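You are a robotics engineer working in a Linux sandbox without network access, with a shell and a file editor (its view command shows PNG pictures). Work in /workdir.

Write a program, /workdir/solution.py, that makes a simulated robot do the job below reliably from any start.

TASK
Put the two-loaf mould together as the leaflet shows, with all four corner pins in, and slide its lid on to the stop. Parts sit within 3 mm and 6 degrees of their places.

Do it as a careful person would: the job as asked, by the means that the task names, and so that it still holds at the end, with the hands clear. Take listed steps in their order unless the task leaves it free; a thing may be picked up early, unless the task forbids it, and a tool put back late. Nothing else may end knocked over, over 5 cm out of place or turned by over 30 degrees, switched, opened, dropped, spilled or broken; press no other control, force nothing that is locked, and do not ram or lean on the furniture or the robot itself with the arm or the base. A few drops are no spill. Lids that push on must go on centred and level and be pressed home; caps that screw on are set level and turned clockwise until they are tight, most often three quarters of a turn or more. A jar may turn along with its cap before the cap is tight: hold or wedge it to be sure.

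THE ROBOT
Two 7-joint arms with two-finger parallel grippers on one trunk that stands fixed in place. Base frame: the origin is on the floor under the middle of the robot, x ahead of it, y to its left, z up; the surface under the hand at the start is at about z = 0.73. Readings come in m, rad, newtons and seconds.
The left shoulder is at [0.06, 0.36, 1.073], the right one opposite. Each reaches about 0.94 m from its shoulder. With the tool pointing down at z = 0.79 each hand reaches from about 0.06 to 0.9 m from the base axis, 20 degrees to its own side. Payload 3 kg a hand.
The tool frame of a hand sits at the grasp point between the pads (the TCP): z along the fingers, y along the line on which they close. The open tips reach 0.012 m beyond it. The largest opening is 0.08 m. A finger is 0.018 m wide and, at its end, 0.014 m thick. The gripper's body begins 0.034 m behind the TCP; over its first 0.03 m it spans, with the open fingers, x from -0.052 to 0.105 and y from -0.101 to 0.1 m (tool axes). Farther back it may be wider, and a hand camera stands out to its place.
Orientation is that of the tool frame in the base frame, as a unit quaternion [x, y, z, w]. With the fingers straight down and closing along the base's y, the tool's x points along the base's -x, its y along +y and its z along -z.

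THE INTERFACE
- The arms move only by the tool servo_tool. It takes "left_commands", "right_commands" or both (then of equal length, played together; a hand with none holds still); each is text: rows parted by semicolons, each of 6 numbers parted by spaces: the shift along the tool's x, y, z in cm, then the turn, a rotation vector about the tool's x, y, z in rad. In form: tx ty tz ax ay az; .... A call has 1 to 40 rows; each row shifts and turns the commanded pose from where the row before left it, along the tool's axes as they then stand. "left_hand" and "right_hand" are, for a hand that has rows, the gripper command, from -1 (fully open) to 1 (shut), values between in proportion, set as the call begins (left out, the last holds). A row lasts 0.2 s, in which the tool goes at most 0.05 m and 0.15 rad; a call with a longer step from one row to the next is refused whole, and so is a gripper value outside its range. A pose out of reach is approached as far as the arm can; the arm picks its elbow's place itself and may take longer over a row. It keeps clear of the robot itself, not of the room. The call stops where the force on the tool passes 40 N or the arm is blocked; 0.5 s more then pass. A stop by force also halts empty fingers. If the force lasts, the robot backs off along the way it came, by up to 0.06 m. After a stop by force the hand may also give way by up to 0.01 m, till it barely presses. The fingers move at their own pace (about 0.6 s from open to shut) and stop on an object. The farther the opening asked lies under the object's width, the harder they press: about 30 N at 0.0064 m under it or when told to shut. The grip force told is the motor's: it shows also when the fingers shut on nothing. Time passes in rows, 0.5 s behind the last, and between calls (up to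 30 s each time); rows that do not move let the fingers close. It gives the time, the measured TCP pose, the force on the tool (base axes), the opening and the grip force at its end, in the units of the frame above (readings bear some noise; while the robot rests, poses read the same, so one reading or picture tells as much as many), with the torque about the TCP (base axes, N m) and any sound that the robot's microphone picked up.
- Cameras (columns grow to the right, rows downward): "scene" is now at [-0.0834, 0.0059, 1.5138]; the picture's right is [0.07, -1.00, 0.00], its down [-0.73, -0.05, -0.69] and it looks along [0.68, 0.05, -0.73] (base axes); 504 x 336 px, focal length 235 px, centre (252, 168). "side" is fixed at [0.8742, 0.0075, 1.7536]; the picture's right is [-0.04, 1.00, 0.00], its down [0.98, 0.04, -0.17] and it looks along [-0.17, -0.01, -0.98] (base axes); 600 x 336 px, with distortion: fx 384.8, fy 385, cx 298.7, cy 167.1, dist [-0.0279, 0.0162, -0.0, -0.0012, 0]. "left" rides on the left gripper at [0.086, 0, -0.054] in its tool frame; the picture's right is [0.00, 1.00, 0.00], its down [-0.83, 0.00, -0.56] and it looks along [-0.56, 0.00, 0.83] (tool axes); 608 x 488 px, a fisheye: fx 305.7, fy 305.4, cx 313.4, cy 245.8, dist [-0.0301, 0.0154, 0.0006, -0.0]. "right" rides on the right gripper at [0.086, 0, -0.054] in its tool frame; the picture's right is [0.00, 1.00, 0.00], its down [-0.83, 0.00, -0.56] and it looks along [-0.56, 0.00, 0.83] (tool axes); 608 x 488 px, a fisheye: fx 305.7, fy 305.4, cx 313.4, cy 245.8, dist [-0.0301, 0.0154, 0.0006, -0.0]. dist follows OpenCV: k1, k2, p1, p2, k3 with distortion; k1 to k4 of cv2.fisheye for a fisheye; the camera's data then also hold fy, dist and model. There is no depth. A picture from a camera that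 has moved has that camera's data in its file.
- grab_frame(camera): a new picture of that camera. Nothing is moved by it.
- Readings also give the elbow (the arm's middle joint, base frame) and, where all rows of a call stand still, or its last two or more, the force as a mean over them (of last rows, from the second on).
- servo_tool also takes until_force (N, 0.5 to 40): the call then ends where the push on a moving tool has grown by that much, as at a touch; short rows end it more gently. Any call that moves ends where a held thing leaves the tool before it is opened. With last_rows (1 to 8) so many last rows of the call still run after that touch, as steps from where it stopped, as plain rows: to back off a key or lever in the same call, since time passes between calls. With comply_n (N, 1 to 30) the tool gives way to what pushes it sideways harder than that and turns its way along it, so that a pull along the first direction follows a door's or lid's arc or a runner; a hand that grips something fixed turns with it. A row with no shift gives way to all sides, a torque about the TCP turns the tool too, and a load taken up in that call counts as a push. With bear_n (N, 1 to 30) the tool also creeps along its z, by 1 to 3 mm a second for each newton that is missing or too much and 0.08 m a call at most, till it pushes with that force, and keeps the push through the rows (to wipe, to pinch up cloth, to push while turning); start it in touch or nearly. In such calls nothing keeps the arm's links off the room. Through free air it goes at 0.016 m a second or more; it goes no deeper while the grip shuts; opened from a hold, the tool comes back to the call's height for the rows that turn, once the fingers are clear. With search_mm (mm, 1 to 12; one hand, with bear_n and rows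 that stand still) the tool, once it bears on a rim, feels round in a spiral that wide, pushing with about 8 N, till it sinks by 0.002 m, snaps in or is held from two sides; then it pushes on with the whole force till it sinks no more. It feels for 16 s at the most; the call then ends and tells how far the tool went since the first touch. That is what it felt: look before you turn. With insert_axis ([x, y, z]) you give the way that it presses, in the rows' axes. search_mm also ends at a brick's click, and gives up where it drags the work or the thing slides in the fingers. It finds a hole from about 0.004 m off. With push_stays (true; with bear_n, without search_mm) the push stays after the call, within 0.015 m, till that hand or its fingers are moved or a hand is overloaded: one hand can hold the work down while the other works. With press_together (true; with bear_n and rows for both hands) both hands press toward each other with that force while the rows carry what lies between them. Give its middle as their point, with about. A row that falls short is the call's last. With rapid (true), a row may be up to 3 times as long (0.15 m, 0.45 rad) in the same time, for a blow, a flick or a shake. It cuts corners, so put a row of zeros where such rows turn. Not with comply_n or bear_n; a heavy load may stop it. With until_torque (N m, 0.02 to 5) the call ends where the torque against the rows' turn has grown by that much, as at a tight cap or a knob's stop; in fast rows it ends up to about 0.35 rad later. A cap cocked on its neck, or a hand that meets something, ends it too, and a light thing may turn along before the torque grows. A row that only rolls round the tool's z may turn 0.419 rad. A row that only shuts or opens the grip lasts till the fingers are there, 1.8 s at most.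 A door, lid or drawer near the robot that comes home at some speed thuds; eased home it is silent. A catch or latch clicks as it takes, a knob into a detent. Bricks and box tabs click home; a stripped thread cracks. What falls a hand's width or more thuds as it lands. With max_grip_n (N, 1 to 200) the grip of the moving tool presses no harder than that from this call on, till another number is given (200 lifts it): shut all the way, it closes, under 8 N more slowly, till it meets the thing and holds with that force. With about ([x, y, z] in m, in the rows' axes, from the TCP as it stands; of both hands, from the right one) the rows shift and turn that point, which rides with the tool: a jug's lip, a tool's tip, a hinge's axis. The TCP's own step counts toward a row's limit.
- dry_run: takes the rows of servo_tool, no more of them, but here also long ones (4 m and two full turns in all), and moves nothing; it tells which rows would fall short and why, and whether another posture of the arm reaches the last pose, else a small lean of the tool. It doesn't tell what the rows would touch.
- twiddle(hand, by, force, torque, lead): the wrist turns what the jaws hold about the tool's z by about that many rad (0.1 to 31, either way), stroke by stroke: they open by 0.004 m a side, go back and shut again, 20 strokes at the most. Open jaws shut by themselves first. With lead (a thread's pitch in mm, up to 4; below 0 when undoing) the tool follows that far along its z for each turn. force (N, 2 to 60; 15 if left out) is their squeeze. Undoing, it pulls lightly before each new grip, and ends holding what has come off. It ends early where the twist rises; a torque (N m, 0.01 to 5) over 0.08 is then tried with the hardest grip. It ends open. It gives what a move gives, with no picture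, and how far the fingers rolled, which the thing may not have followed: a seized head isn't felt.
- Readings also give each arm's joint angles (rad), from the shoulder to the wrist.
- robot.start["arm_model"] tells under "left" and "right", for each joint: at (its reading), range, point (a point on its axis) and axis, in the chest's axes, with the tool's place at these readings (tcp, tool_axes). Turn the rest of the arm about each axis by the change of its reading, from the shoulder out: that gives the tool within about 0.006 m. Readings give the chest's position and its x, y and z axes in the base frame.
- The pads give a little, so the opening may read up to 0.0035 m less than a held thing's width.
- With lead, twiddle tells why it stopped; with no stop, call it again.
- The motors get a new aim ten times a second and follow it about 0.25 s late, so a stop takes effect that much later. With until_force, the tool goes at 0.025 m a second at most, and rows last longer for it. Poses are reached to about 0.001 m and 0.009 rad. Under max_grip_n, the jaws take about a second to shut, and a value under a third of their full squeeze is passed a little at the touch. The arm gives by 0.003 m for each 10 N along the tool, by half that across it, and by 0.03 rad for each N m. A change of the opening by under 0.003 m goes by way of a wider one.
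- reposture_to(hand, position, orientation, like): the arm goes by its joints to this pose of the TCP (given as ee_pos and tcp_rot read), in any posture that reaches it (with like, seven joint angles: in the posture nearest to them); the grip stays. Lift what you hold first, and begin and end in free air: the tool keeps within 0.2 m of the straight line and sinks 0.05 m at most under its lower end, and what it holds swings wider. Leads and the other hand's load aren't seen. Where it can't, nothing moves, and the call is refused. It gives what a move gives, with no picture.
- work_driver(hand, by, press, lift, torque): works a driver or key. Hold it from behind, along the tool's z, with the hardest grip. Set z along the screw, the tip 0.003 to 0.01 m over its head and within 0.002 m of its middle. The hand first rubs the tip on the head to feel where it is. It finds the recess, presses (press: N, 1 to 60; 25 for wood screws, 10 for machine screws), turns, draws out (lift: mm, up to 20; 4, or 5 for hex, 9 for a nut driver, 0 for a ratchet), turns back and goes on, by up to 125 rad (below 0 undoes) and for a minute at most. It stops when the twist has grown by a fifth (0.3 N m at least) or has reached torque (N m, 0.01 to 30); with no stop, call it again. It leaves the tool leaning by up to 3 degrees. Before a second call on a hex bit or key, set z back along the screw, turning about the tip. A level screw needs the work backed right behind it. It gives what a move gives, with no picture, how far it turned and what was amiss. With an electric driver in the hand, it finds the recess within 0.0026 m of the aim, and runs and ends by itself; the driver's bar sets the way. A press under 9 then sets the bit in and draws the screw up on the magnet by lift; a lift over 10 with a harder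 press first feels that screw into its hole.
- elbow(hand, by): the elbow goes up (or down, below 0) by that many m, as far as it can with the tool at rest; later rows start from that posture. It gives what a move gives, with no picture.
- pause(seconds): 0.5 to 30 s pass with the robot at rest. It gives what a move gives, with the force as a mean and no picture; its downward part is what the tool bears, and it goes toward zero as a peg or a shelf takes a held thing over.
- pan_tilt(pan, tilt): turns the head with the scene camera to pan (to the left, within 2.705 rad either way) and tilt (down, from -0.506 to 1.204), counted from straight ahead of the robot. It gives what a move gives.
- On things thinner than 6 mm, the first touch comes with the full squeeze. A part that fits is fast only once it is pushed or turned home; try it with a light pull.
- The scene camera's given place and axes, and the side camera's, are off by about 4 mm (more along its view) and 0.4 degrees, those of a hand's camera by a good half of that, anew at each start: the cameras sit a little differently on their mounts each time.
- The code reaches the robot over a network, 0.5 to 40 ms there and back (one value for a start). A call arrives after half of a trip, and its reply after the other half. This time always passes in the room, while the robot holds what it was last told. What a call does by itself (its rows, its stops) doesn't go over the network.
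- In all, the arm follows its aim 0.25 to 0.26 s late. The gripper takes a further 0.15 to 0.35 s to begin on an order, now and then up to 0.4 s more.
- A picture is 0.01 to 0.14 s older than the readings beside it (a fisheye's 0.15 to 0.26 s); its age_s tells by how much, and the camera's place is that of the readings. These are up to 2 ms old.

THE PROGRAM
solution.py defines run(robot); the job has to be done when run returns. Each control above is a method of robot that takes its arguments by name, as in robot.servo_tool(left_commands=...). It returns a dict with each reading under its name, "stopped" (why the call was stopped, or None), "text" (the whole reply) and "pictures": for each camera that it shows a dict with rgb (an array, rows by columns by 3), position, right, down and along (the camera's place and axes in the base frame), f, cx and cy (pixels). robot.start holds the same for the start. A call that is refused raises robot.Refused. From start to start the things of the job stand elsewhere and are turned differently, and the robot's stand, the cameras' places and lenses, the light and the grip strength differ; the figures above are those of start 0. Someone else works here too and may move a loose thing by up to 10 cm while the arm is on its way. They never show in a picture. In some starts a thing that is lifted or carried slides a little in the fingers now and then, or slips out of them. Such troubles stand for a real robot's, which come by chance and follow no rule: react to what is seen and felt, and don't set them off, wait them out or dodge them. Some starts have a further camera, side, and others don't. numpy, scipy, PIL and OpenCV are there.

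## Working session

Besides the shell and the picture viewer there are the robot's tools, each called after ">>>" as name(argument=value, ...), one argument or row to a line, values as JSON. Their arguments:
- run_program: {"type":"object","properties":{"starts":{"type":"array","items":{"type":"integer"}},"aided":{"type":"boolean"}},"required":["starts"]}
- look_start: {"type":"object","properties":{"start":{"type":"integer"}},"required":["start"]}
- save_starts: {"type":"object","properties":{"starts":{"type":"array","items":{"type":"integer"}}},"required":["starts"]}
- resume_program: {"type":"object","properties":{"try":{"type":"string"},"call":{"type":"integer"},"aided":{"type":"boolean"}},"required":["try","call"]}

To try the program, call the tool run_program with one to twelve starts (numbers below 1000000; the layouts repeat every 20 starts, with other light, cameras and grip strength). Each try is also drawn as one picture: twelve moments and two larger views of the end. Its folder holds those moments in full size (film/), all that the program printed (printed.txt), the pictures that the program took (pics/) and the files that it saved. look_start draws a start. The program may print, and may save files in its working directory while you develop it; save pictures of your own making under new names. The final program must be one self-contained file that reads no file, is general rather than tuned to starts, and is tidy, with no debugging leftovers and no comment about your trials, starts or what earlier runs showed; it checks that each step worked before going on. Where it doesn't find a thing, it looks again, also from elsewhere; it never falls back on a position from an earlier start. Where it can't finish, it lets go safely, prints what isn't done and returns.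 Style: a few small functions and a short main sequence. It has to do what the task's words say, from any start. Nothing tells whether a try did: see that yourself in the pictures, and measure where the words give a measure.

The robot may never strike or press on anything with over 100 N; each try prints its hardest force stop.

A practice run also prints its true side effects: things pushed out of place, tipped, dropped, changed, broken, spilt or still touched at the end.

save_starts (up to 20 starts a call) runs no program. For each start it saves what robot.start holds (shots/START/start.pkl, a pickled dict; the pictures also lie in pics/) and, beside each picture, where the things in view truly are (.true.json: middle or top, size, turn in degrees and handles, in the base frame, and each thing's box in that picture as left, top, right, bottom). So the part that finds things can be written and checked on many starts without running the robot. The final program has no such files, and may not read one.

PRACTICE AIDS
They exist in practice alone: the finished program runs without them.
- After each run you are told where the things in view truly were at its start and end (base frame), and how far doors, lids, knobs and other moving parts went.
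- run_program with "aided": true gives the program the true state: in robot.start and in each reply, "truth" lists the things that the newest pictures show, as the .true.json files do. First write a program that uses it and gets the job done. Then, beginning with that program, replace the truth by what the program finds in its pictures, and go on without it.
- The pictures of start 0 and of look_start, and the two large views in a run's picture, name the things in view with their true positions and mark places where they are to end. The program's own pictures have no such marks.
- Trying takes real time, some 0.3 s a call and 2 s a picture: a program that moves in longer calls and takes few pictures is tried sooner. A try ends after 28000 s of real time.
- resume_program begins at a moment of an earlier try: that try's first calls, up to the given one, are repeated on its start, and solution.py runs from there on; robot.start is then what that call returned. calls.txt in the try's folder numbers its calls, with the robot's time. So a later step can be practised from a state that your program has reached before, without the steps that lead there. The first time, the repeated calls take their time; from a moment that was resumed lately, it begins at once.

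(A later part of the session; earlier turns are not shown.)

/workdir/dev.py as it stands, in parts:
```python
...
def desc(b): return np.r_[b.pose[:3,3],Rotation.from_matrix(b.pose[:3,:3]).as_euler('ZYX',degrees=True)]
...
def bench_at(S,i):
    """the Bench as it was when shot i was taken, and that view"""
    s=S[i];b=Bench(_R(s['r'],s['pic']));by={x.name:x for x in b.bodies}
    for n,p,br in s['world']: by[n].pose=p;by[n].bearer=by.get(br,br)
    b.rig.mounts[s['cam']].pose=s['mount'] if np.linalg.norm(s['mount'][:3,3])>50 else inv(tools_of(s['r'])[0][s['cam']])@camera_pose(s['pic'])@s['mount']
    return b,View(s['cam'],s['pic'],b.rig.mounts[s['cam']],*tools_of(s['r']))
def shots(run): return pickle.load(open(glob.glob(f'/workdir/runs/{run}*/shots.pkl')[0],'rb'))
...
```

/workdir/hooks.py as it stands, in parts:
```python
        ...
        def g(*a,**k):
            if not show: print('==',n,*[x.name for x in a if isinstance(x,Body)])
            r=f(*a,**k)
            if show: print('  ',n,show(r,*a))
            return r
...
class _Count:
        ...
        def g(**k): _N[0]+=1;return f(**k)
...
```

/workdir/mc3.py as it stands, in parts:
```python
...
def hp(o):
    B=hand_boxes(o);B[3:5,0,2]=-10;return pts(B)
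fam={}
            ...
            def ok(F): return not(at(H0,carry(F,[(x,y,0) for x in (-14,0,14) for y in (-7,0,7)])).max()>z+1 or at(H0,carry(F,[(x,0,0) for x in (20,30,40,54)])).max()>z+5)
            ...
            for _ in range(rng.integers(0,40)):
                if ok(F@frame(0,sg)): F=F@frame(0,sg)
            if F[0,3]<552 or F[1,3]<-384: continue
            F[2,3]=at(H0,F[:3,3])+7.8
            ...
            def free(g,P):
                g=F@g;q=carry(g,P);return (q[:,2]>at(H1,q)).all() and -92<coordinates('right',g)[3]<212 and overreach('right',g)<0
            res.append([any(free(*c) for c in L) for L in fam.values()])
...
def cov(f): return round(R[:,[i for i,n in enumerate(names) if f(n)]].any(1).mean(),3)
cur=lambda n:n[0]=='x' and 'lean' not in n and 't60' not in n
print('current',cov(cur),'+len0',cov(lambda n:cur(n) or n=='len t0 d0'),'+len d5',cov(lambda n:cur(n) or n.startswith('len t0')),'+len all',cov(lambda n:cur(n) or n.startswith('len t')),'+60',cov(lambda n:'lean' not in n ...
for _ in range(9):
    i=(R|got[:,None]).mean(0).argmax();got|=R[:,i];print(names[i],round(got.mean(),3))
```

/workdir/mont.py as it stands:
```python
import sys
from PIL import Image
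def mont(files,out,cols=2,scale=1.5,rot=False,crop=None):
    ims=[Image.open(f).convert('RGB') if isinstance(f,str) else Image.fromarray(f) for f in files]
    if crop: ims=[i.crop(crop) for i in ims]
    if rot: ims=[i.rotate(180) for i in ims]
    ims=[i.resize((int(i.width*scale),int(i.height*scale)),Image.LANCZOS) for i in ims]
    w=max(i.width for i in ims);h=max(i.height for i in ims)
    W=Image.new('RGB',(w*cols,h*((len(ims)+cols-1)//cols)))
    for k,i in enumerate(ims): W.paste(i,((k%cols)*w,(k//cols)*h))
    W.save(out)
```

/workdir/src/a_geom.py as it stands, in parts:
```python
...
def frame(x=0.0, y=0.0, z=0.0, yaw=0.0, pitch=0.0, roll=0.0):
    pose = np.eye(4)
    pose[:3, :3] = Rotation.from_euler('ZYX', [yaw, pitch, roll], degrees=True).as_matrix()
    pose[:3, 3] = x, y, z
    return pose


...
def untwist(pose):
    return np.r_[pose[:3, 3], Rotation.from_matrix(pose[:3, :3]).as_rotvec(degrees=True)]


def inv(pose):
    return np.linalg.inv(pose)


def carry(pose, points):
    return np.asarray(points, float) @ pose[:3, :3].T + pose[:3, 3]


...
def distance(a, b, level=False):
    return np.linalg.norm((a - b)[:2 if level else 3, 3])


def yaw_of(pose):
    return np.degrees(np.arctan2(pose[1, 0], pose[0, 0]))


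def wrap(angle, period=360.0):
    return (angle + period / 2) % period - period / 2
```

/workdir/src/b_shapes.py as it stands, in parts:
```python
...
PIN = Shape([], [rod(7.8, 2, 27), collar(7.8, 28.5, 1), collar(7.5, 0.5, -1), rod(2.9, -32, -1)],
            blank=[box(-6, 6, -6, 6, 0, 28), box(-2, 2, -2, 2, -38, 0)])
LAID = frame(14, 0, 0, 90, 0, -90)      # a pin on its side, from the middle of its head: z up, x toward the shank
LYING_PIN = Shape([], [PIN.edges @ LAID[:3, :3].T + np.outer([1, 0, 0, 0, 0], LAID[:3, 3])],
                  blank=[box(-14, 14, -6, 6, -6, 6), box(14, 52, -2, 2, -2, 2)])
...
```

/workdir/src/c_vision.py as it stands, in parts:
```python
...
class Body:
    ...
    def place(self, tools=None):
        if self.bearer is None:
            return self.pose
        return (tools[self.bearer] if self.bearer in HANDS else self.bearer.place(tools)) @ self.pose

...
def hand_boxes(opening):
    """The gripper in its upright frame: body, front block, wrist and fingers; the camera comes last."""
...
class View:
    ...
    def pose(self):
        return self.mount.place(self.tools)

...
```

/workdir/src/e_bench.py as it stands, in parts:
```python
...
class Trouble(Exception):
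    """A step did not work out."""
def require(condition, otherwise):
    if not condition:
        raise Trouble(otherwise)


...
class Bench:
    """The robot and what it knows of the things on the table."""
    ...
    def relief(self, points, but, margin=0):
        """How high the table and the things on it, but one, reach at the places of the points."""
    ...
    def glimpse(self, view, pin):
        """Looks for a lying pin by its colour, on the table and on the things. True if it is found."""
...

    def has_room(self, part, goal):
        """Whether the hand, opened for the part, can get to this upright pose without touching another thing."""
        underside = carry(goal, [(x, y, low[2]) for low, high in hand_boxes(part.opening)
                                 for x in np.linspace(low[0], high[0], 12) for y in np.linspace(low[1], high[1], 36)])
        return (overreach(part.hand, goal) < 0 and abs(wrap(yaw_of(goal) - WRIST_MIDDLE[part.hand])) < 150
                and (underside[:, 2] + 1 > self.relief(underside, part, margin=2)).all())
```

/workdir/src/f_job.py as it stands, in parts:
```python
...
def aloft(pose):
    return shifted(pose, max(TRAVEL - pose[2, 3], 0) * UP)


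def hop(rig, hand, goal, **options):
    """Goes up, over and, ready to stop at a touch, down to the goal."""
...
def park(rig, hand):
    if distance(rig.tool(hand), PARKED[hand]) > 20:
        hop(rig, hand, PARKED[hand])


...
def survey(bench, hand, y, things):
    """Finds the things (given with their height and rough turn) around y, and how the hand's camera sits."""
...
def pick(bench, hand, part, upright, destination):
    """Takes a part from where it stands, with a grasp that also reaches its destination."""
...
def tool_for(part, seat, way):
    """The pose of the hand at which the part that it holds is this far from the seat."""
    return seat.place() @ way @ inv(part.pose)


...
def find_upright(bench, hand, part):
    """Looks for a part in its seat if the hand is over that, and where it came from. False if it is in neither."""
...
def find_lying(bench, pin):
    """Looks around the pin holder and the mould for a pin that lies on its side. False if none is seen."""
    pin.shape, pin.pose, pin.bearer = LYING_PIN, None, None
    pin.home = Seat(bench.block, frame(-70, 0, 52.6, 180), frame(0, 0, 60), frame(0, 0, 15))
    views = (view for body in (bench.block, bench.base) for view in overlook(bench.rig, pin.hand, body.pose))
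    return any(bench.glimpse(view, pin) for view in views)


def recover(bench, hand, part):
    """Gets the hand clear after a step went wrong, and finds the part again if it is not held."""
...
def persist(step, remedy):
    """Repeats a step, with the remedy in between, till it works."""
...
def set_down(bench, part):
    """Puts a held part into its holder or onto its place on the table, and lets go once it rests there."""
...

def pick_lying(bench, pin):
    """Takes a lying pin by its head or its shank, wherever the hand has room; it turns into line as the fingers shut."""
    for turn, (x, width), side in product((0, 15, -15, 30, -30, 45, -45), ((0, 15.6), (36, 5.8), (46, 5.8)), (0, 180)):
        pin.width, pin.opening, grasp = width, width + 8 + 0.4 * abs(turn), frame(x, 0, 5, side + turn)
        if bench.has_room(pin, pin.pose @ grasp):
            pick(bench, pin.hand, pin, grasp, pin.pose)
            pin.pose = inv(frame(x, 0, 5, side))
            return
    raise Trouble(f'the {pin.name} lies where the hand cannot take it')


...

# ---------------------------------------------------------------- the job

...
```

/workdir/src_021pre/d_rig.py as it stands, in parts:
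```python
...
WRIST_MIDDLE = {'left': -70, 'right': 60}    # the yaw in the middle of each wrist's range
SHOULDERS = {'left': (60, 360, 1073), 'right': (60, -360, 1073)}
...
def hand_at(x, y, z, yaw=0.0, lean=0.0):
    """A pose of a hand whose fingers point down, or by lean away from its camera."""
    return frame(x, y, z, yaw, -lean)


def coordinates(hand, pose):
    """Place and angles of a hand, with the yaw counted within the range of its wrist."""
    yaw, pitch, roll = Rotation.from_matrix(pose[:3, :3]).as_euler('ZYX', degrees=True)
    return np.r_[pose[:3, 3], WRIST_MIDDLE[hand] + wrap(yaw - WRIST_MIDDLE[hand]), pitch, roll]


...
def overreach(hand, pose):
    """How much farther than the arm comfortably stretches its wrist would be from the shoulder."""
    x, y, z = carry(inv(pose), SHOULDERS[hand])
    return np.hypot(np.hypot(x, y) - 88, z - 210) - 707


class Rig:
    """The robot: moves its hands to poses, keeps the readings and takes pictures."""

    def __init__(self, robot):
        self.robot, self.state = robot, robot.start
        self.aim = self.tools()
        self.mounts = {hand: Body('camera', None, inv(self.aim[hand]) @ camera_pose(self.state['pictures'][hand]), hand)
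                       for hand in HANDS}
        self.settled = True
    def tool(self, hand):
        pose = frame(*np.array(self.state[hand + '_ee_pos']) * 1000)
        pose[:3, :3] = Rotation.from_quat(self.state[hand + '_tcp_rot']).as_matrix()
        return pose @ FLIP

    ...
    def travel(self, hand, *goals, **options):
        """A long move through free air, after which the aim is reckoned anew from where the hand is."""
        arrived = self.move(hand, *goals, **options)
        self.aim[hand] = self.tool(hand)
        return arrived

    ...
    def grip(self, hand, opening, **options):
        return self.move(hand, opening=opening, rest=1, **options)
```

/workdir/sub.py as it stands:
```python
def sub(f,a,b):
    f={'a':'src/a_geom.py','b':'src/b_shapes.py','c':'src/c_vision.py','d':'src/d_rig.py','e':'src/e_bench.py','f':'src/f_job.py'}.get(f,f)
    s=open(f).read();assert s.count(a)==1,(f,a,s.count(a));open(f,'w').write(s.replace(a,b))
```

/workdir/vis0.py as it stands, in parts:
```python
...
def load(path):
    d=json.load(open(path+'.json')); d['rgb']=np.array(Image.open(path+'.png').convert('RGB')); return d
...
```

```bash
cd /workdir && python3 - <<'E'
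from sub import sub
s=open('src/f_job.py').read()
a=s.index('def pick_lying');b=s.index('# ---------------------------------------------------------------- the job')
s=s[:a]+'''# ---------------------------------------------------------------- a pin that has fallen over

def grips():
    """Grips of a lying pin, across its head, across its shank or end to end, each with the width that is then held
    and the angle by which the shutting fingers have to turn the pin."""
    for turn, (x, width), side in product((0, 15, -15, 30, -30, 45, -45), ((0, 15.6), (36, 5.8), (46, 5.8)), (0, 180)):
        yield frame(x, 0, 5, side), width, turn
    for y, side in product((0, 3, -3, 6, -6), (90, -90)):
        yield frame(20, y, 5, side), 68, 0


def pick_lying(bench, pin):
    for grasp, pin.width, turn in grips():
        pin.opening = pin.width + 8 + 0.4 * abs(turn)
        if bench.has_room(pin, pin.pose @ grasp @ frame(yaw=turn)):
            pick(bench, pin.hand, pin, grasp @ frame(yaw=turn), pin.pose)
            pin.pose = inv(grasp)
            return
    raise Trouble(f'the {pin.name} lies where the hand cannot take it')


def stand_up(bench, pin):
    """Lays a fallen pin on the holder, takes it anew by its head and, with the hand level, stands it in the holder."""
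    if pin.bearer != pin.hand:
        pick_lying(bench, pin)
    set_down(bench, pin)
    require(find_lying(bench, pin) and distance(pin.pose, pin.home.place()) < 18, f'the {pin.name} rolled away')
    pin.width, pin.opening = 15.6, 32
    pick(bench, pin.hand, pin, hand_at(0, 0, 6, 0, 10), pin.pose)
    turned = frame(*bench.rig.aim[pin.hand][:3, 3], -75)
    hop(bench.rig, pin.hand, turned)
    pin.shape, pin.pose, pin.home = PIN, pin.pose @ LAID, bench.first_hole
    set_down(bench, pin)
    bench.rig.travel(pin.hand, aloft(bench.rig.aim[pin.hand]), turned)
    require(find_upright(bench, pin.hand, pin), f'the {pin.name} does not stand in the holder')


'''+s[b:]
open('src/f_job.py','w').write(s)
sub('f','frame(-70, 0, 52.6, 180)','frame(-73, 0, 52.6, 180)')
E
cat > exp.py <<'E'

_grips=grips
def run(robot):
    global grips
    b=Bench(robot);rig=b.rig;p=b.parts[4];h='right'
    survey(b,h,-170,{b.base:(16,-90),b.lid:(8,-90),b.block:(0,0)})
    for x in [b.rack]: x.pose=frame(800,230,730)
    rng=np.random.default_rng(int(b.block.pose[0,3]))
    park(rig,'left')
    def attempt():
        if p.shape is LYING_PIN: stand_up(b,p)
    for k in range(3):
        try:
            persist(lambda:(attempt(),pick(b,h,p,p.grasp,p.place())),lambda:recover(b,h,p))
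            c=rig.aim[h][:3,3]
            hop(rig,h,frame(c[0]+rng.uniform(-40,60),c[1]+rng.uniform(45,70),860))
            rig.grip(h,32);print('RES dropped',k)
            L=list(_grips());key=[lambda g:g[1]!=68,lambda g:(abs(g[2])!=45,g[1]!=15.6),lambda g:(abs(g[2])!=45,g[1]!=5.8)][k]
            grips=lambda:sorted(L,key=key)
            require(find_lying(b,p),'lost')
            persist(attempt,lambda:recover(b,h,p));print('RES stands',k)
        except Trouble as t:
            print('RES Stopped',t);break
E
cat >> hooks.py <<'E'
_hr=Bench.has_room
def _has_room(s,p,g):
    r=_hr(s,p,g)
    if r: print('  RES room',p.width,untwist(inv(p.pose)@g)[[0,1,5]])
    return r
Bench.has_room=_has_room
E
./build.sh exp
```

```text
(no output)
```

>>> run_program(
  starts=[4,9,2,12],
  aided=true,
)

```text
start 4: the program ran to its end; ended at 304 s after 182 calls; force stops 1, the hardest at 40 N; side effects: none; picture: runs/023_start4/film.png
truly, at the start (base frame, m): black mould base middle [0.811, -0.11, 0.738], turned -88.0 degrees; black sliding lid middle [0.638, -0.082, 0.747], turned -97.0 degrees; long mould side middle [0.766, 0.205, 0.776], turned -6.0 degrees; short mould end middle [0.665, 0.144, 0.775], turned -6.0 degrees; long mould side middle [0.77, 0.248, 0.776], turned -6.0 degrees; short mould end middle [0.852, 0.126, 0.775], turned -6.0 degrees; copper divider middle [0.76, 0.143, 0.769], turned -6.0 degrees; brass corner pin middle [0.763, -0.296, 0.771], turned -87.0 degrees; brass corner pin middle [0.808, -0.294, 0.771], turned -87.0 degrees; brass corner pin middle [0.853, -0.291, 0.771], turned -87.0 degrees; brass corner pin middle [0.898, -0.289, 0.771], turned -87.0 degrees; red press bar middle [0.75, 0.338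, 0.76], turned 0.0 degrees; slotted holder middle [0.764, 0.188, 0.745], turned -6.0 degrees; grey clamp plate middle [0.75, 0.406, 0.76], turned 0.0 degrees; white nozzle middle [0.657, 0.48, 0.75], turned -90.0 degrees; ribbed drying board middle [0.75, 0.44, 0.742], turned -90.0 degrees
truly, at the end (base frame, m): black mould base middle [0.811, -0.11, 0.738], turned -88.0 degrees; black sliding lid middle [0.638, -0.082, 0.747], turned -97.0 degrees; long mould side middle [0.766, 0.205, 0.776], turned -6.0 degrees; short mould end middle [0.665, 0.144, 0.775], turned -6.0 degrees; long mould side middle [0.77, 0.248, 0.776], turned -6.0 degrees; short mould end middle [0.852, 0.126, 0.775], turned -6.0 degrees; copper divider middle [0.76, 0.143, 0.769], turned -6.0 degrees; brass corner pin middle [0.79, -0.256, 0.783], turned -37.0 degrees; brass corner pin middle [0.81, -0.294, 0.771], turned -85.0 degrees; brass corner pin middle [0.855, -0.291, 0.771], turned -87.0 degrees; brass corner pin middle [0.9, -0.289, 0.771], turned -87.0 degrees; pin holder middle [0.833, -0.292, 0.752], turned 3.0 degrees; white nozzle middle [0.657, 0.48, 0.75], turned -90.0 degrees; white nozzle middle [0.657, 0.535, 0.75], turned -90.0 degrees; grey clamp plate middle [0.75, 0.406, 0.76], turned 0.0 degrees; red press bar middle [0.75, 0.338, 0.76], turned 0.0 degrees

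start 9: the program ran to its end; ended at 66 s after 45 calls; force stops 0; side effects: none; picture: runs/023_start9/film.png
truly, at the start (base frame, m): black mould base middle [0.816, -0.075, 0.738], turned -84.0 degrees; black sliding lid middle [0.63, -0.051, 0.747], turned -93.0 degrees; long mould side middle [0.746, 0.208, 0.776], turned 12.0 degrees; short mould end middle [0.669, 0.121, 0.775], turned 12.0 degrees; long mould side middle [0.738, 0.251, 0.776], turned 12.0 degrees; short mould end middle [0.853, 0.159, 0.775], turned 12.0 degrees; copper divider middle [0.759, 0.148, 0.769], turned 12.0 degrees; brass corner pin middle [0.719, -0.298, 0.771], turned -78.0 degrees; brass corner pin middle [0.763, -0.289, 0.771], turned -78.0 degrees; brass corner pin middle [0.807, -0.28, 0.771], turned -78.0 degrees; brass corner pin middle [0.851, -0.271, 0.771], turned -78.0 degrees; red press bar middle [0.75, 0.338, 0.76], turned 0.0 degrees; slotted holder middle [0.75, 0.192, 0.745], turned 12.0 degrees; grey clamp plate middle [0.75, 0.406, 0.76], turned 0.0 degrees; white nozzle middle [0.657, 0.48, 0.75], turned -90.0 degrees; ribbed drying board middle [0.75, 0.44, 0.742], turned -90.0 degrees
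truly, at the end (base frame, m): black mould base middle [0.816, -0.075, 0.738], turned -84.0 degrees; black sliding lid middle [0.63, -0.051, 0.747], turned -93.0 degrees; long mould side middle [0.746, 0.208, 0.776], turned 12.0 degrees; short mould end middle [0.669, 0.121, 0.775], turned 12.0 degrees; long mould side middle [0.738, 0.251, 0.776], turned 12.0 degrees; short mould end middle [0.853, 0.159, 0.775], turned 12.0 degrees; copper divider middle [0.759, 0.148, 0.769], turned 12.0 degrees; brass corner pin middle [0.759, -0.235, 0.738], turned -85.0 degrees; brass corner pin middle [0.763, -0.289, 0.771], turned -78.0 degrees; brass corner pin middle [0.807, -0.28, 0.771], turned -78.0 degrees; brass corner pin middle [0.851, -0.271, 0.771], turned -78.0 degrees; pin holder middle [0.785, -0.285, 0.752], turned 12.0 degrees; white nozzle middle [0.657, 0.48, 0.75], turned -90.0 degrees; white nozzle middle [0.657, 0.535, 0.75], turned -90.0 degrees; grey clamp plate middle [0.75, 0.406, 0.76], turned 0.0 degrees; loaf mould leaflet middle [1.006, -0.152, 0.863], turned -93.0 degrees

start 2: the program ran to its end; ended at 404 s after 225 calls; force stops 0; side effects: none; picture: runs/023_start2/film.png
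truly, at the start (base frame, m): black mould base middle [0.816, -0.109, 0.738], turned -95.0 degrees; black sliding lid middle [0.659, -0.098, 0.747], turned -82.0 degrees; long mould side middle [0.737, 0.211, 0.776], turned -13.0 degrees; short mould end middle [0.629, 0.163, 0.775], turned -13.0 degrees; long mould side middle [0.747, 0.254, 0.776], turned -13.0 degrees; short mould end middle [0.813, 0.121, 0.775], turned -13.0 degrees; copper divider middle [0.723, 0.15, 0.769], turned -13.0 degrees; brass corner pin middle [0.717, -0.327, 0.771], turned -82.0 degrees; brass corner pin middle [0.762, -0.321, 0.771], turned -82.0 degrees; brass corner pin middle [0.806, -0.315, 0.771], turned -82.0 degrees; brass corner pin middle [0.851, -0.309, 0.771], turned -82.0 degrees; slotted holder middle [0.733, 0.194, 0.745], turned -13.0 degrees; red press bar middle [0.75, 0.338, 0.76], turned 0.0 degrees; pin holder middle [0.784, -0.318, 0.752], turned 8.0 degrees; grey clamp plate middle [0.75, 0.406, 0.76], turned 0.0 degrees; white nozzle middle [0.657, 0.48, 0.75], turned -90.0 degrees
truly, at the end (base frame, m): black mould base middle [0.816, -0.109, 0.738], turned -95.0 degrees; black sliding lid middle [0.659, -0.098, 0.747], turned -82.0 degrees; long mould side middle [0.737, 0.211, 0.776], turned -13.0 degrees; short mould end middle [0.629, 0.163, 0.775], turned -13.0 degrees; long mould side middle [0.747, 0.254, 0.776], turned -13.0 degrees; short mould end middle [0.813, 0.121, 0.775], turned -13.0 degrees; copper divider middle [0.723, 0.15, 0.769], turned -13.0 degrees; brass corner pin middle [0.717, -0.329, 0.771], turned 173.0 degrees; brass corner pin middle [0.761, -0.322, 0.771], turned -82.0 degrees; brass corner pin middle [0.806, -0.316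, 0.771], turned -82.0 degrees; brass corner pin middle [0.85, -0.309, 0.771], turned -82.0 degrees; pin holder middle [0.783, -0.319, 0.752], turned 8.0 degrees; white nozzle middle [0.657, 0.48, 0.75], turned -90.0 degrees; white nozzle middle [0.657, 0.535, 0.75], turned -90.0 degrees; grey clamp plate middle [0.75, 0.406, 0.76], turned 0.0 degrees; red press bar middle [0.75, 0.338, 0.76], turned 0.0 degrees

start 12: the program ran to its end; ended at 77 s after 62 calls; force stops 0; side effects: none; picture: runs/023_start12/film.png
truly, at the start (base frame, m): black mould base middle [0.811, -0.074, 0.738], turned -94.0 degrees; black sliding lid middle [0.658, -0.075, 0.747], turned -95.0 degrees; long mould side middle [0.81, 0.219, 0.776], turned 6.0 degrees; short mould end middle [0.723, 0.14, 0.775], turned 6.0 degrees; long mould side middle [0.805, 0.263, 0.776], turned 6.0 degrees; short mould end middle [0.91, 0.158, 0.775], turned 6.0 degrees; copper divider middle [0.816, 0.157, 0.769], turned 6.0 degrees; brass corner pin middle [0.756, -0.278, 0.771], turned -100.0 degrees; brass corner pin middle [0.8, -0.286, 0.771], turned -100.0 degrees; brass corner pin middle [0.845, -0.294, 0.771], turned -100.0 degrees; brass corner pin middle [0.889, -0.301, 0.771], turned -100.0 degrees; red press bar middle [0.75, 0.338, 0.76], turned 0.0 degrees; grey clamp plate middle [0.75, 0.406, 0.76], turned 0.0 degrees; slotted holder middle [0.811, 0.202, 0.745], turned 6.0 degrees; white nozzle middle [0.657, 0.48, 0.75], turned -90.0 degrees; ribbed drying board middle [0.75, 0.44, 0.742], turned -90.0 degrees
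truly, at the end (base frame, m): black mould base middle [0.811, -0.074, 0.738], turned -94.0 degrees; black sliding lid middle [0.658, -0.075, 0.747], turned -95.0 degrees; long mould side middle [0.81, 0.219, 0.776], turned 6.0 degrees; short mould end middle [0.723, 0.14, 0.775], turned 6.0 degrees; long mould side middle [0.805, 0.263, 0.776], turned 6.0 degrees; short mould end middle [0.91, 0.158, 0.775], turned 6.0 degrees; copper divider middle [0.816, 0.157, 0.769], turned 6.0 degrees; brass corner pin middle [0.821, -0.251, 0.738], turned 82.0 degrees; brass corner pin middle [0.8, -0.286, 0.771], turned -100.0 degrees; brass corner pin middle [0.845, -0.294, 0.771], turned -100.0 degrees; brass corner pin middle [0.889, -0.301, 0.771], turned -100.0 degrees; pin holder middle [0.823, -0.29, 0.752], turned -10.0 degrees; white nozzle middle [0.657, 0.48, 0.75], turned -90.0 degrees; white nozzle middle [0.657, 0.535, 0.75], turned -90.0 degrees; grey clamp plate middle [0.75, 0.406, 0.76], turned 0.0 degrees; red press bar middle [0.75, 0.338, 0.76], turned 0.0 degrees
```

```bash
cd /workdir && for d in runs/023*; do echo "--- $d"; grep -n -E 'RES|!T|TRUE brass|HELD|SLID|limit' $d/printed.txt | cut -c1-150; done; python3 - <<'E'
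from dev import *
ims=[]
for run in ('023_start4','023_start9','023_start12'):
    S=shots(run);ims.append(S[-1]['pic']['rgb'][40:340,140:480])
cv2.imwrite('o.png',cv2.resize(np.hstack(ims),None,fx=1.7,fy=1.7)[...,::-1])
E
```

```text
--- runs/023_start12
30:RES dropped 0
33:      TRUE brass corner pin [ 821. -251.  738.] yaw 82.0 tilt 90
39:  !TROUBLE the pin 1 lies where the hand cannot take it
49:  !TROUBLE the pin 1 lies where the hand cannot take it
59:  !TROUBLE the pin 1 lies where the hand cannot take it
69:  !TROUBLE the pin 1 lies where the hand cannot take it
80:  !TROUBLE the pin 1 lies where the hand cannot take it
91:  !TROUBLE the pin 1 lies where the hand cannot take it
92:RES Stopped the pin 1 lies where the hand cannot take it
--- runs/023_start2
29:RES dropped 0
32:      TRUE brass corner pin [ 685. -281.  738.] yaw -50.0 tilt 90
36:  RES room 68 [20.  0. 90.]
51:      TRUE brass corner pin [ 692. -330.  843.] yaw 97.0 tilt 90
70:  !SLID pin 1 [-0.02 -0.11 -6.32 -0.02 -0.    0.07]
83:      TRUE brass corner pin [ 691. -330.  783.] yaw 98.0 tilt 90
103:      TRUE brass corner pin [ 716. -326.  833.] yaw 143.0 tilt 0
110:  HELD pin 1 [-0.03 -0.01  0.07 -0.    0.   -0.  ]
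124:      TRUE brass corner pin [ 717. -328.  771.] yaw 143.0 tilt 0
128:RES stands 0
136:  !TROUBLE the pin 1 did not come along
157:RES dropped 1
160:      TRUE brass corner pin [ 697. -259.  738.] yaw 39.0 tilt 90
164:  RES room 5.8 [36. -0. 45.]
181:      TRUE brass corner pin [ 693. -333.  840.] yaw 97.0 tilt 92
190:  HELD pin 1 [ 1.23 -0.05 -0.24 -0.    0.    0.03]
204:      TRUE brass corner pin [ 695. -331.  783.] yaw 98.0 tilt 90
219:      TRUE brass corner pin [ 717. -328.  832.] yaw -127.0 tilt 0
226:  HELD pin 1 [0.48 0.01 0.11 0.   0.   0.12]
238:      TRUE brass corner pin [ 716. -329.  771.] yaw -127.0 tilt 0
242:RES stands 1
253:RES dropped 2
256:      TRUE brass corner pin [ 730. -263.  738.] yaw -140.0 tilt 90
260:  RES room 15.6 [  0.   0. 135.]
269:  !TROUBLE the pin 1 was missed
275:      TRUE brass corner pin [ 728. -264.  738.] yaw -144.0 tilt 90
279:  RES room 15.6 [ -0.  -0. 135.]
292:      TRUE brass corner pin [ 695. -332.  843.] yaw 98.0 tilt 90
301:  !SLID pin 1 [ 0.13 -0.13  2.65 -0.   -0.    0.1 ]
316:      TRUE brass corner pin [ 699. -331.  783.] yaw 99.0 tilt 90
332:      TRUE brass corner pin [ 721. -330.  833.] yaw 175.0 tilt 0
339:  HELD pin 1 [ 0.42 -0.03  0.51 -0.    0.01 -0.02]
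352:      TRUE brass corner pin [ 717. -329.  771.] yaw 173.0 tilt 0
356:RES stands 2
--- runs/023_start4
31:RES dropped 0
34:      TRUE brass corner pin [ 713. -234.  738.] yaw -106.0 tilt 90
38:  RES room 15.6 [0. 0. 0.]
47:  #29 t49/58 r [696.6 -228.9 742.7 -15.2 -0.2 0.0] e[0.0 0.0 0.0|0.0 0.0 0.0] F[0.3 0.3 -0.1] T[0.01 -0.02 -0.04] w21.2 g1 stopped in row 1 (right 
54:      TRUE brass corner pin [ 741. -298.  841.] yaw 94.0 tilt 87
63:  HELD pin 1 [-0.71 -0.05  0.98 -0.    0.01  0.05]
79:      TRUE brass corner pin [ 739. -298.  783.] yaw 93.0 tilt 90
97:      TRUE brass corner pin [ 763. -293.  832.] yaw -162.0 tilt 1
104:  HELD pin 1 [-0.37  0.05 -0.01  0.    0.01  0.06]
117:      TRUE brass corner pin [ 763. -295.  771.] yaw -162.0 tilt 0
121:RES stands 0
130:  !TROUBLE the pin 1 did not come along
151:RES dropped 1
154:      TRUE brass corner pin [ 790. -259.  783.] yaw -42.0 tilt 89
155:      TRUE brass corner pin [ 808. -294.  771.] yaw -85.0 tilt 0
159:  RES room 15.6 [ 0.  0. 45.]
169:  !TROUBLE the pin 1 was missed
175:      TRUE brass corner pin [ 790. -258.  783.] yaw -40.0 tilt 90
178:  RES room 15.6 [ 0.  0. 45.]
188:  !TROUBLE the pin 1 was missed
197:  RES room 15.6 [ 0. -0. 45.]
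206:  !TROUBLE the pin 1 was missed
215:  RES room 15.6 [ 0.  0. 45.]
223:  !TROUBLE the pin 1 was missed
232:  RES room 15.6 [-0.  0. 45.]
242:  !TROUBLE the pin 1 was missed
248:      TRUE brass corner pin [ 790. -256.  783.] yaw -37.0 tilt 90
253:  RES room 15.6 [ 0. -0. 45.]
280:  !TROUBLE the pin 1 was not found
281:RES Stopped the pin 1 was not found
--- runs/023_start9
32:RES dropped 0
35:      TRUE brass corner pin [ 759. -235.  738.] yaw -85.0 tilt 90
39:  !TROUBLE the pin 1 lies where the hand cannot take it
48:  !TROUBLE the pin 1 lies where the hand cannot take it
57:  !TROUBLE the pin 1 lies where the hand cannot take it
66:  !TROUBLE the pin 1 lies where the hand cannot take it
75:  !TROUBLE the pin 1 lies where the hand cannot take it
84:  !TROUBLE the pin 1 lies where the hand cannot take it
85:RES Stopped the pin 1 lies where the hand cannot take it
```

View /workdir/o.png

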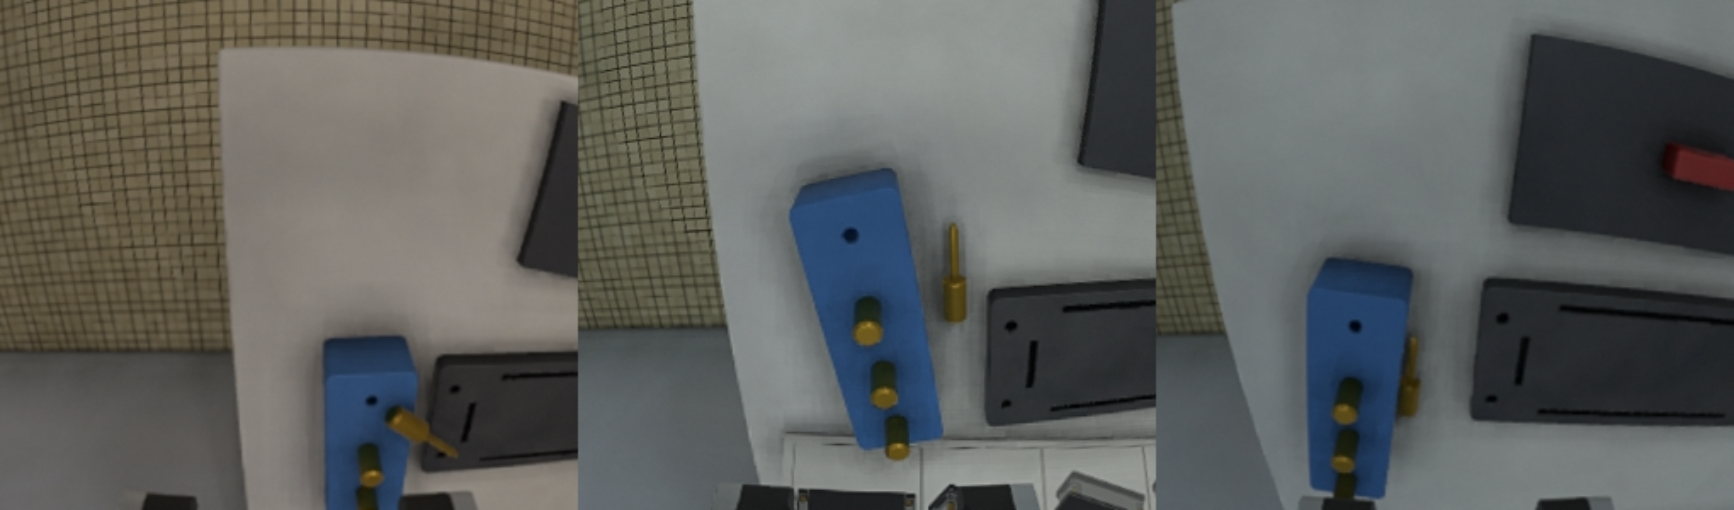

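```bash
cd /workdir && grep -B2 'was missed' runs/023_start[24]/printed.txt | grep -v refine | cut -c1-190; sed -n 253,282p runs/023_start4/printed.txt | cut -c1-170; cat > g.py <<'E'
from dev import *
for run in sys.argv[1:]:
    S=shots(run);b,v=bench_at(S,len(S)-1);p=b.parts[4];p.shape,p.pose,p.bearer=LYING_PIN,None,None
    b.glimpse(v,p);print(run,desc(p))
    for g,p.width,turn in grips():
        p.opening=p.width+8+.4*abs(turn);goal=p.pose@g@frame(yaw=turn);out=[]
        for low,high in hand_boxes(p.opening):
            u=carry(goal,[(x,y,low[2]) for x in np.linspace(low[0],high[0],12) for y in np.linspace(low[1],high[1],36)])
            out.append((u[:,2]+1-b.relief(u,p,2)).min())
        if min(out)>-12 or p.width==68: print(p.width,g[:2,3],turn,round(yaw_of(goal)),round(overreach('right',goal)),np.round(out))
E
python3 g.py 023_start9 023_start12
```

```text
runs/023_start2/printed.txt-  #171 t300/376 r [718.2 -249.1 742.3 85.1 -0.2 0.1] e[-0.3 -0.1 -0.5|-0.1 -0.2 0.1] F[-0.2 -1.0 0.4] T[0.00 -0.04 0.04] w41.4 g1 
runs/023_start2/printed.txt-  #172 t302/377 r [718.2 -249.0 742.3 85.1 -0.1 0.1] e[-0.3 -0.0 -0.5|-0.1 -0.1 0.1] F[-0.8 -0.7 0.3] T[-0.02 0.00 -0.04] w28.2 g27 
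runs/023_start2/printed.txt:  !TROUBLE the pin 1 was missed
--
runs/023_start4/printed.txt-  #110 t191/231 r [778.4 -272.2 787.6 93.5 -0.3 -0.0] e[0.2 -0.5 0.0|0.2 -0.3 -0.0] F[0.5 -0.9 0.1] T[-0.02 0.00 0.02] w41.0 g0 
runs/023_start4/printed.txt-  #111 t192/233 r [778.4 -272.2 787.6 93.5 -0.3 -0.0] e[0.2 -0.5 0.0|0.2 -0.3 -0.0] F[0.3 0.5 -0.7] T[0.02 -0.01 -0.01] w29.3 g22 
runs/023_start4/printed.txt:  !TROUBLE the pin 1 was missed
--
runs/023_start4/printed.txt-  #124 t212/255 r [779.6 -270.3 787.5 95.7 0.2 0.3] e[0.6 1.0 -0.1|-0.0 0.2 0.3] F[-0.4 0.2 -0.2] T[0.03 0.00 -0.02] w41.3 g0 
runs/023_start4/printed.txt-  #125 t213/257 r [779.6 -271.0 787.2 95.7 -0.1 0.1] e[0.6 0.3 -0.4|-0.0 -0.1 0.1] F[-0.2 -0.4 0.3] T[0.01 0.01 0.03] w29.4 g23 
runs/023_start4/printed.txt:  !TROUBLE the pin 1 was missed
--
runs/023_start4/printed.txt-  #137 t233/278 r [778.9 -268.9 787.1 96.2 0.1 0.1] e[-1.0 0.9 -0.5|-0.2 0.1 0.1] F[0.5 0.4 0.1] T[0.01 -0.01 -0.02] w41.5 g0 
runs/023_start4/printed.txt-  #138 t234/281 r [779.0 -268.8 787.1 96.2 0.1 0.1] e[-0.9 1.0 -0.5|-0.2 0.1 0.1] F[0.0 0.6 0.7] T[0.01 -0.02 -0.02] w29.4 g23 
runs/023_start4/printed.txt:  !TROUBLE the pin 1 was missed
--
runs/023_start4/printed.txt-  #149 t253/303 r [779.4 -269.3 787.3 97.1 -0.1 -0.1] e[-0.7 0.3 -0.3|0.1 -0.1 -0.1] F[0.0 0.5 0.5] T[0.00 0.06 -0.01] w41.5 g0 
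runs/023_start4/printed.txt-  #150 t254/307 r [779.2 -269.5 787.2 97.0 -0.2 -0.0] e[-0.9 0.1 -0.4|-0.0 -0.2 -0.0] F[-1.2 -0.3 -0.2] T[0.00 0.00 0.01] w29.6 g23 
runs/023_start4/printed.txt:  !TROUBLE the pin 1 was missed
--
runs/023_start4/printed.txt-  #163 t275/331 r [779.0 -268.9 787.3 96.8 -0.2 -0.2] e[-0.6 0.7 -0.3|-0.0 -0.2 -0.2] F[0.2 0.9 0.5] T[-0.01 0.01 -0.01] w41.8 g0 
runs/023_start4/printed.txt-  #164 t276/334 r [778.9 -268.9 787.2 96.8 -0.2 -0.2] e[-0.7 0.7 -0.4|-0.0 -0.2 -0.2] F[-0.2 -0.6 -0.7] T[-0.04 0.05 0.01] w29.2 g23 
runs/023_start4/printed.txt:  !TROUBLE the pin 1 was missed
  RES room 15.6 [ 0. -0. 45.]
  #170 t287/347 r [775.1 -275.5 909.4 98.4 -0.2 0.1] e[-1.1 -0.5 -0.6|0.3 -0.2 0.1] F[-0.2 0.7 0.9] T[-0.01 -0.01 -0.01] w41.1 g0 
  #171 t290/349 r [777.2 -275.0 846.6 98.2 0.2 -0.2] e[1.0 0.0 -1.0|0.0 0.2 -0.2] F[0.9 -0.3 0.0] T[0.02 -0.02 0.00] w41.1 g0 
  shot 23 right #173
    refine pin 1 0.41 [ 3.47  0.55  0.    0.    0.   -0.19] -> [ 777.84 -271.93   52.98]
    refine pin 1 0.12 [-1.19  0.42  0.    0.    0.    1.08] -> [ 804.97 -336.75    9.25]
    refine pin 1 0.46 [-1.29 -0.41  0.    0.    0.    3.51] -> [ 767.57 -212.3    91.68]
    refine pin 1 0.28 [ 1.89 -0.82  0.    0.    0.    1.51] -> [ 770.83 -209.03   97.18]
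    refine pin 1 0.32 [ 1.16 -0.71  0.    0.    0.   -0.18] -> [ 729.05 -155.94   82.99]
  #174 t296/356 r [699.8 -274.3 978.6 0.0 -0.2 0.0] e[-0.2 0.7 -1.4|0.0 -0.2 0.0] F[0.1 -0.6 -1.2] T[-0.02 0.04 0.02] w41.1 g0 
  shot 24 right #176
    refine pin 1 0.37 [1.07 1.45 0.   0.   0.   3.98] -> [ 735.54 -161.94   94.65]
    refine pin 1 0.42 [-1.66  1.52  0.    0.    0.   -2.46] -> [ 570.3  -182.47   80.71]
    refine pin 1 0.37 [ 1.16  0.12  0.    0.    0.   -0.47] -> [ 569.12 -173.84   77.7 ]
    refine pin 1 0.41 [-2.1  -2.68  0.    0.    0.    3.3 ] -> [ 570.96 -156.79   76.47]
  #177 t299/361 r [636.0 -205.4 979.2 0.0 -0.2 -0.1] e[-0.2 -0.4 -0.8|0.0 -0.2 -0.1] F[0.5 0.2 0.8] T[0.01 0.04 0.01] w41.1 g0 
  shot 25 right #179
    refine pin 1 0.44 [ 0.38 -0.41  0.    0.    0.    4.49] -> [725.39 -72.6   97.66]
    refine pin 1 0.31 [-1.64 -0.23  0.    0.    0.   -3.43] -> [ 731.25 -179.64   87.24]
    refine pin 1 0.23 [-2.01  1.09  0.    0.    0.   -2.93] -> [ 720.84 -182.97   85.24]
    refine pin 1 0.24 [-3.51  2.79  0.    0.    0.   -3.  ] -> [571.68 -67.01  77.67]
  #180 t302/366 r [635.4 -345.8 980.1 0.2 -0.1 0.2] e[-0.8 -0.8 0.1|0.2 -0.1 0.2] F[1.0 0.6 0.4] T[0.00 0.01 0.02] w41.1 g0 
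  shot 26 right #182
    refine pin 1 0.41 [ 1.   -3.57  0.    0.    0.    4.17] -> [ 725.51 -110.81   97.34]
    refine pin 1 0.39 [ 0.71  1.21  0.    0.    0.   -3.51] -> [ 558.92 -192.1    77.16]
    refine pin 1 0.35 [-0.43  0.9   0.    0.    0.   -5.26] -> [ 727.11 -124.44   85.41]
    refine pin 1 0.44 [-1.06  0.86  0.    0.    0.   -2.99] -> [ 721.11 -203.03   85.18]
  !TROUBLE the pin 1 was not found
RES Stopped the pin 1 was not found

023_start9 [ 776.   -233.1   737.8  -174.86    0.      0.  ]
68 [20.  0.] 0 -85 -76 [  3. -23.  41.   1.   1.  24.  24.  56.]
68 [20.  0.] 0 95 -76 [  3.  50.  41.   1.   1.  24.  24. -17.]
68 [20.  3.] 0 -85 -76 [-25. -23.  41.   1.   1.  24.  24.  56.]
68 [20.  3.] 0 95 -76 [-25.  50.  41.   1.   1.  24.  24. -17.]
68 [20. -3.] 0 -85 -76 [  3. -23.  41.   1.   1.  24.  24.  56.]
68 [20. -3.] 0 95 -76 [  3.  50.  41.   1.   1.  24.  24. -17.]
68 [20.  6.] 0 -85 -77 [-25. -23.  41.   1.   1.  24. -21.  56.]
68 [20.  6.] 0 95 -77 [-25.  50.  41.   1.   1. -21.  24. -17.]
68 [20. -6.] 0 -85 -76 [  3. -23.  41.   1.   1.  24.  24.  56.]
68 [20. -6.] 0 95 -76 [  3.  50.  41.   1.   1.  24.  24. -17.]
023_start12 [ 838.11 -254.26  737.8   171.54    0.      0.  ]
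68 [20.  0.] 0 -98 -18 [-25. -23.  41. -44. -44. -21. -21.  40.]
68 [20.  0.] 0 82 -18 [-25.  34.  41. -44. -44. -21. -21. -17.]
68 [20.  3.] 0 -98 -19 [-25. -23.  41. -44. -44. -21. -21.  40.]
68 [20.  3.] 0 82 -19 [-25.  34.  41. -44. -44. -21. -21. -17.]
68 [20. -3.] 0 -98 -18 [-25. -23.  41. -44. -44. -21. -21.  40.]
68 [20. -3.] 0 82 -18 [-25.  34.  41. -44. -44. -21. -21. -17.]
68 [20.  6.] 0 -98 -20 [-25. -23.  41. -44. -44. -21. -21.  40.]
68 [20.  6.] 0 82 -20 [-25.  34.  41. -44. -44. -21. -21. -17.]
68 [20. -6.] 0 -98 -17 [  3. -23.  41.   1.   1. -21.  24.  40.]
68 [20. -6.] 0 82 -17 [  3.  34.  41.   1.   1.  24. -21. -17.]
```

```bash
cd /workdir && python3 - <<'E'
s=open('mc3.py').read()
a=s.index('fam={}');b=s.index('res=[]')
s=s[:a]+'''fam={}
for l in (0,-30,-15,20):
  for x,y,yaw,w,ts in ((0,0,0,15.6,(0,20)),(36,0,0,5.8,(0,22,45)),(46,0,0,5.8,(0,22,45)),(20,0,90,68,(0,)),(20,5.5,90,68,(0,))):
    for t in ts:
        P=hp(w+8+0.4*t);fam[f'l{l} x{x} y{y} t{t}']=[(frame(x,e*y,5+abs(l)/12,yaw+s*t+u,-l),P) for s in ((1,-1) if t else (1,)) for e in ((1,-1) if y else (1,)) for u in (0,180)]
'''+s[b:]
s=s.replace("                if ok(F@frame(0,sg)): F=F@frame(0,sg)\n","""                for G in (frame(0,sg),frame(0,sg,0,2),frame(0,sg,0,-2),frame(0,0,0,2*sg),):
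                    if ok(F@G): F=F@G;break
""").replace("-92<coordinates('right',g)[3]<212","abs(wrap(yaw_of(g)-np.degrees(np.arctan2(g[1,3]+360,g[0,3]-60))-45))<160").replace('C=2.0;','C=1.5;')
a=s.index("cur=lambda");b=s.index('for _ in range(9)')
s=s[:a]+'''for L in (('l0 ',),('l0 ','l-30'),('l0 ','l20'),('l0 ','l-15'),('l0 ','l-30','l20'),('l',)): print(L,cov(lambda n:n.startswith(L)))
'''+s[b:]
open('mc4.py','w').write(s)
E
time timeout 500 python3 mc4.py
```

```text
('l0 ',) 0.649
('l0 ', 'l-30') 0.694
('l0 ', 'l20') 0.677
('l0 ', 'l-15') 0.668
('l0 ', 'l-30', 'l20') 0.698
('l',) 0.698
l0 x36 y0 t45 0.366
l0 x0 y0 t20 0.502
l0 x20 y5.5 t0 0.594
l0 x46 y0 t22 0.62
l-30 x20 y5.5 t0 0.646
l0 x46 y0 t45 0.656
l-30 x0 y0 t20 0.665
l0 x0 y0 t0 0.672
l0 x36 y0 t22 0.677
real	0m30.923s
user	0m23.222s
sys	0m7.595s
```

```bash
cd /workdir && python3 - <<'E'
from sub import sub
s=open('src/f_job.py').read()
a=s.index('def grips');b=s.index('def stand_up')
s=s[:a]+'''LYING_GRIPS = [     # place and turn of the hand, width held, and how far the shutting fingers may have to turn the pin
    ((0, 0, 0), 15.6, (0, 20, -20)),
    *[((x, 0, 0), 5.8, (0, 22, -22, 45, -45)) for x in (36, 46)],
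    *[((20, y, 90), 68, (0,)) for y in (0, 5.5, -5.5)]]


def pick_lying(bench, pin):
    """Takes a lying pin across its head, across its shank or end to end, wherever the hand has room."""
    for lean, ((x, y, yaw), pin.width, turns), side in product((0, -30), LYING_GRIPS, (0, 180)):
        for turn in turns:
            grasp, aligned = (hand_at(x, y, 5 - lean / 12, yaw + side + t, lean) for t in (turn, 0))
            pin.opening = pin.width + 8 + 0.4 * abs(turn)
            if bench.has_room(pin, pin.pose @ grasp):
                pick(bench, pin.hand, pin, grasp, pin.pose)
                pin.pose = inv(aligned)
                return
    raise Trouble(f'the {pin.name} lies where the hand cannot take it')


'''+s[b:]
open('src/f_job.py','w').write(s)
s=open('src/e_bench.py').read()
a=s.index('    def has_room')
s=s[:a]+'''    def has_room(self, part, goal):
        """Whether the hand, opened for the part, can come down to this pose without touching another thing."""
        lattice = np.mgrid[0:1:13j, 0:1:37j, 0:1:4j].reshape(3, -1).T
        points = carry(goal, np.concatenate([low + lattice * (high - low) for low, high in hand_boxes(part.opening)]))
        return reaches(part.hand, goal) and (points[:, 2] + 1 > self.relief(points, part, margin=1)).all()
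'''
open('src/e_bench.py','w').write(s)
sub('d','''class Rig:''','''def reaches(hand, pose):
    """Whether the arm stretches and the wrist turns far enough for a pose with the fingers about down."""
    x, y, _ = pose[:3, 3] - SHOULDERS[hand]
    turn = yaw_of(pose) - np.degrees(np.arctan2(y, x)) - (45 if hand == 'right' else -45)
    return overreach(hand, pose) < 0 and abs(wrap(turn)) < 160


class Rig:''')
E
cat > g.py <<'E'
from dev import *
for run in sys.argv[1:]:
    S=shots(run);b,v=bench_at(S,len(S)-1);p=b.parts[4];p.shape,p.pose,p.bearer=LYING_PIN,None,None
    b.glimpse(v,p);print(run,desc(p));t0=time.time()
    for lean, ((x, y, yaw), p.width, turns), side in product((0, -30), LYING_GRIPS, (0, 180)):
        for turn in turns:
            p.opening=p.width+8+.4*abs(turn)
            if b.has_room(p,p.pose@hand_at(x, y, 5 - lean / 12, yaw + side + turn, lean)): print(lean,x,y,yaw,side,turn)
    print(time.time()-t0)
E
python3 g.py 023_start9 023_start12; python3 - <<'E'
import pickle
s=pickle.load(open('/workdir/shots/0/start.pkl','rb'));print(s['arm_model']['left']['range'][-1],s['arm_model']['left']['at'])
E
```

```text
023_start9 [ 776.   -233.1   737.8  -174.86    0.      0.  ]
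-30 20 0 90 180 0
-30 20 -5.5 90 180 0
2.299591064453125
023_start12 [ 838.11 -254.26  737.8   171.54    0.      0.  ]
1.657698392868042
[-3.64774, 2.07694] [0.11973, -0.29374, 0.11676, 2.40698, 0.03944, 1.02678, 0.21066]
```

```bash
cd /workdir && python3 - <<'E'
from sub import sub
s=open('src/d_rig.py').read()
a=s.index('def reaches');b=s.index('class Rig')
open('src/d_rig.py','w').write(s[:a]+s[b:])
sub('e','''        return reaches(part.hand, goal) and (points[:, 2] + 1 > self.relief(points, part, margin=1)).all()
''','''        return (overreach(part.hand, goal) < 0 and abs(wrap(yaw_of(goal) - WRIST_MIDDLE[part.hand])) < 160
                and (points[:, 2] + 2 > self.relief(points, part, margin=1)).all())
''')
sub('f','''            grasp, aligned = (hand_at(x, y, 5 - lean / 12, yaw + side + t, lean) for t in (turn, 0))
''','''            grasp, aligned = (hand_at(x, y, 0, yaw + side + t, lean) @ frame(0, 0, 5 - lean / 10) for t in (turn, 0))
''')
E
sed -i 's/hand_at(x, y, 5 - lean \/ 12, yaw + side + turn, lean)/hand_at(x, y, 0, yaw + side + turn, lean)@frame(0,0,5-lean\/10)/' g.py; python3 g.py 023_start9 023_start12
cat > exp.py <<'E'

_ho=hold_over;_done=set();_in=install
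def hold_over(bench,part,seat):
    if part.shape is PIN and seat is part.seat and part.name not in _done:
        _done.add(part.name);rig=bench.rig
        rng=np.random.default_rng(int(bench.block.pose[0,3]*7)+int(part.name[-1]))
        a,e=coordinates('right',rig.aim['right']),coordinates('right',aloft(tool_for(part,seat,seat.ways[0])))
        f=min(rng.uniform(10,140)/np.linalg.norm((e-a)[:2]),.9)
        rig.travel('right',frame(*a+f*(e-a)));rig.grip('right',22);print('RES dropped',part.name,rig.tool('right')[:2,3])
        raise Trouble('dropped')
    return _ho(bench,part,seat)
def install(bench,part):
    if part.name in('divider','lid'): return
    try: _in(bench,part);print('RES in',part.name)
    except Trouble as t:
        print('RES FAILED',part.name,t)
        if part.shape is not LYING_PIN: raise
        if part.bearer=='right': set_down(bench,part)
        bench.bodies.remove(part) if part.pose is None else None
        part.bearer=None
E
./build.sh exp
```

```text
023_start9 [ 776.   -233.1   737.8  -174.86    0.      0.  ]
-30 20 0 90 180 0
-30 20 5.5 90 180 0
-30 20 -5.5 90 180 0
2.2541685104370117
023_start12 [ 838.11 -254.26  737.8   171.54    0.      0.  ]
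1.8607025146484375
```

```bash
cd /workdir && cat > g2.py <<'E'
from dev import *
S=shots('023_start12');b,v=bench_at(S,len(S)-1);p=b.parts[4];p.shape,p.pose,p.bearer=LYING_PIN,None,None
b.glimpse(v,p);print(carry(inv(b.block.pose),p.pose[:3,3]))
lattice = np.mgrid[0:1:13j, 0:1:37j, 0:1:4j].reshape(3, -1).T
for y in (0,5.5,-5.5):
  for side in (0,180):
    goal=p.pose@hand_at(20,y,0,90+side,-30)@frame(0,0,8);out=[]
    for low,high in hand_boxes(76):
        u=carry(goal,low+lattice*(high-low));out.append((u[:,2]+2-b.relief(u,p,1)).min())
    print(y,side,round(yaw_of(goal)),round(overreach('right',goal)),np.round(out))
E
python3 g2.py
```

```text
[ 9.32 37.46  7.8 ]
0 0 -98 -35 [-41. -23.  39. -44. -38. -25. -25.  36.]
0 180 82 22 [ 14.   6.  63. -36. -38.  19.  19.  14.]
5.5 0 -98 -36 [-38. -20.  43. -44. -44. -25. -25.  36.]
5.5 180 82 20 [ 14.   6.  63. -39. -40.  19. -14.  11.]
-5.5 0 -98 -35 [-43. -40.  34. -31. -31. -25. -25.  48.]
-5.5 180 82 25 [ 14.   6.  63.   0. -34.  19.  19.  17.]
```

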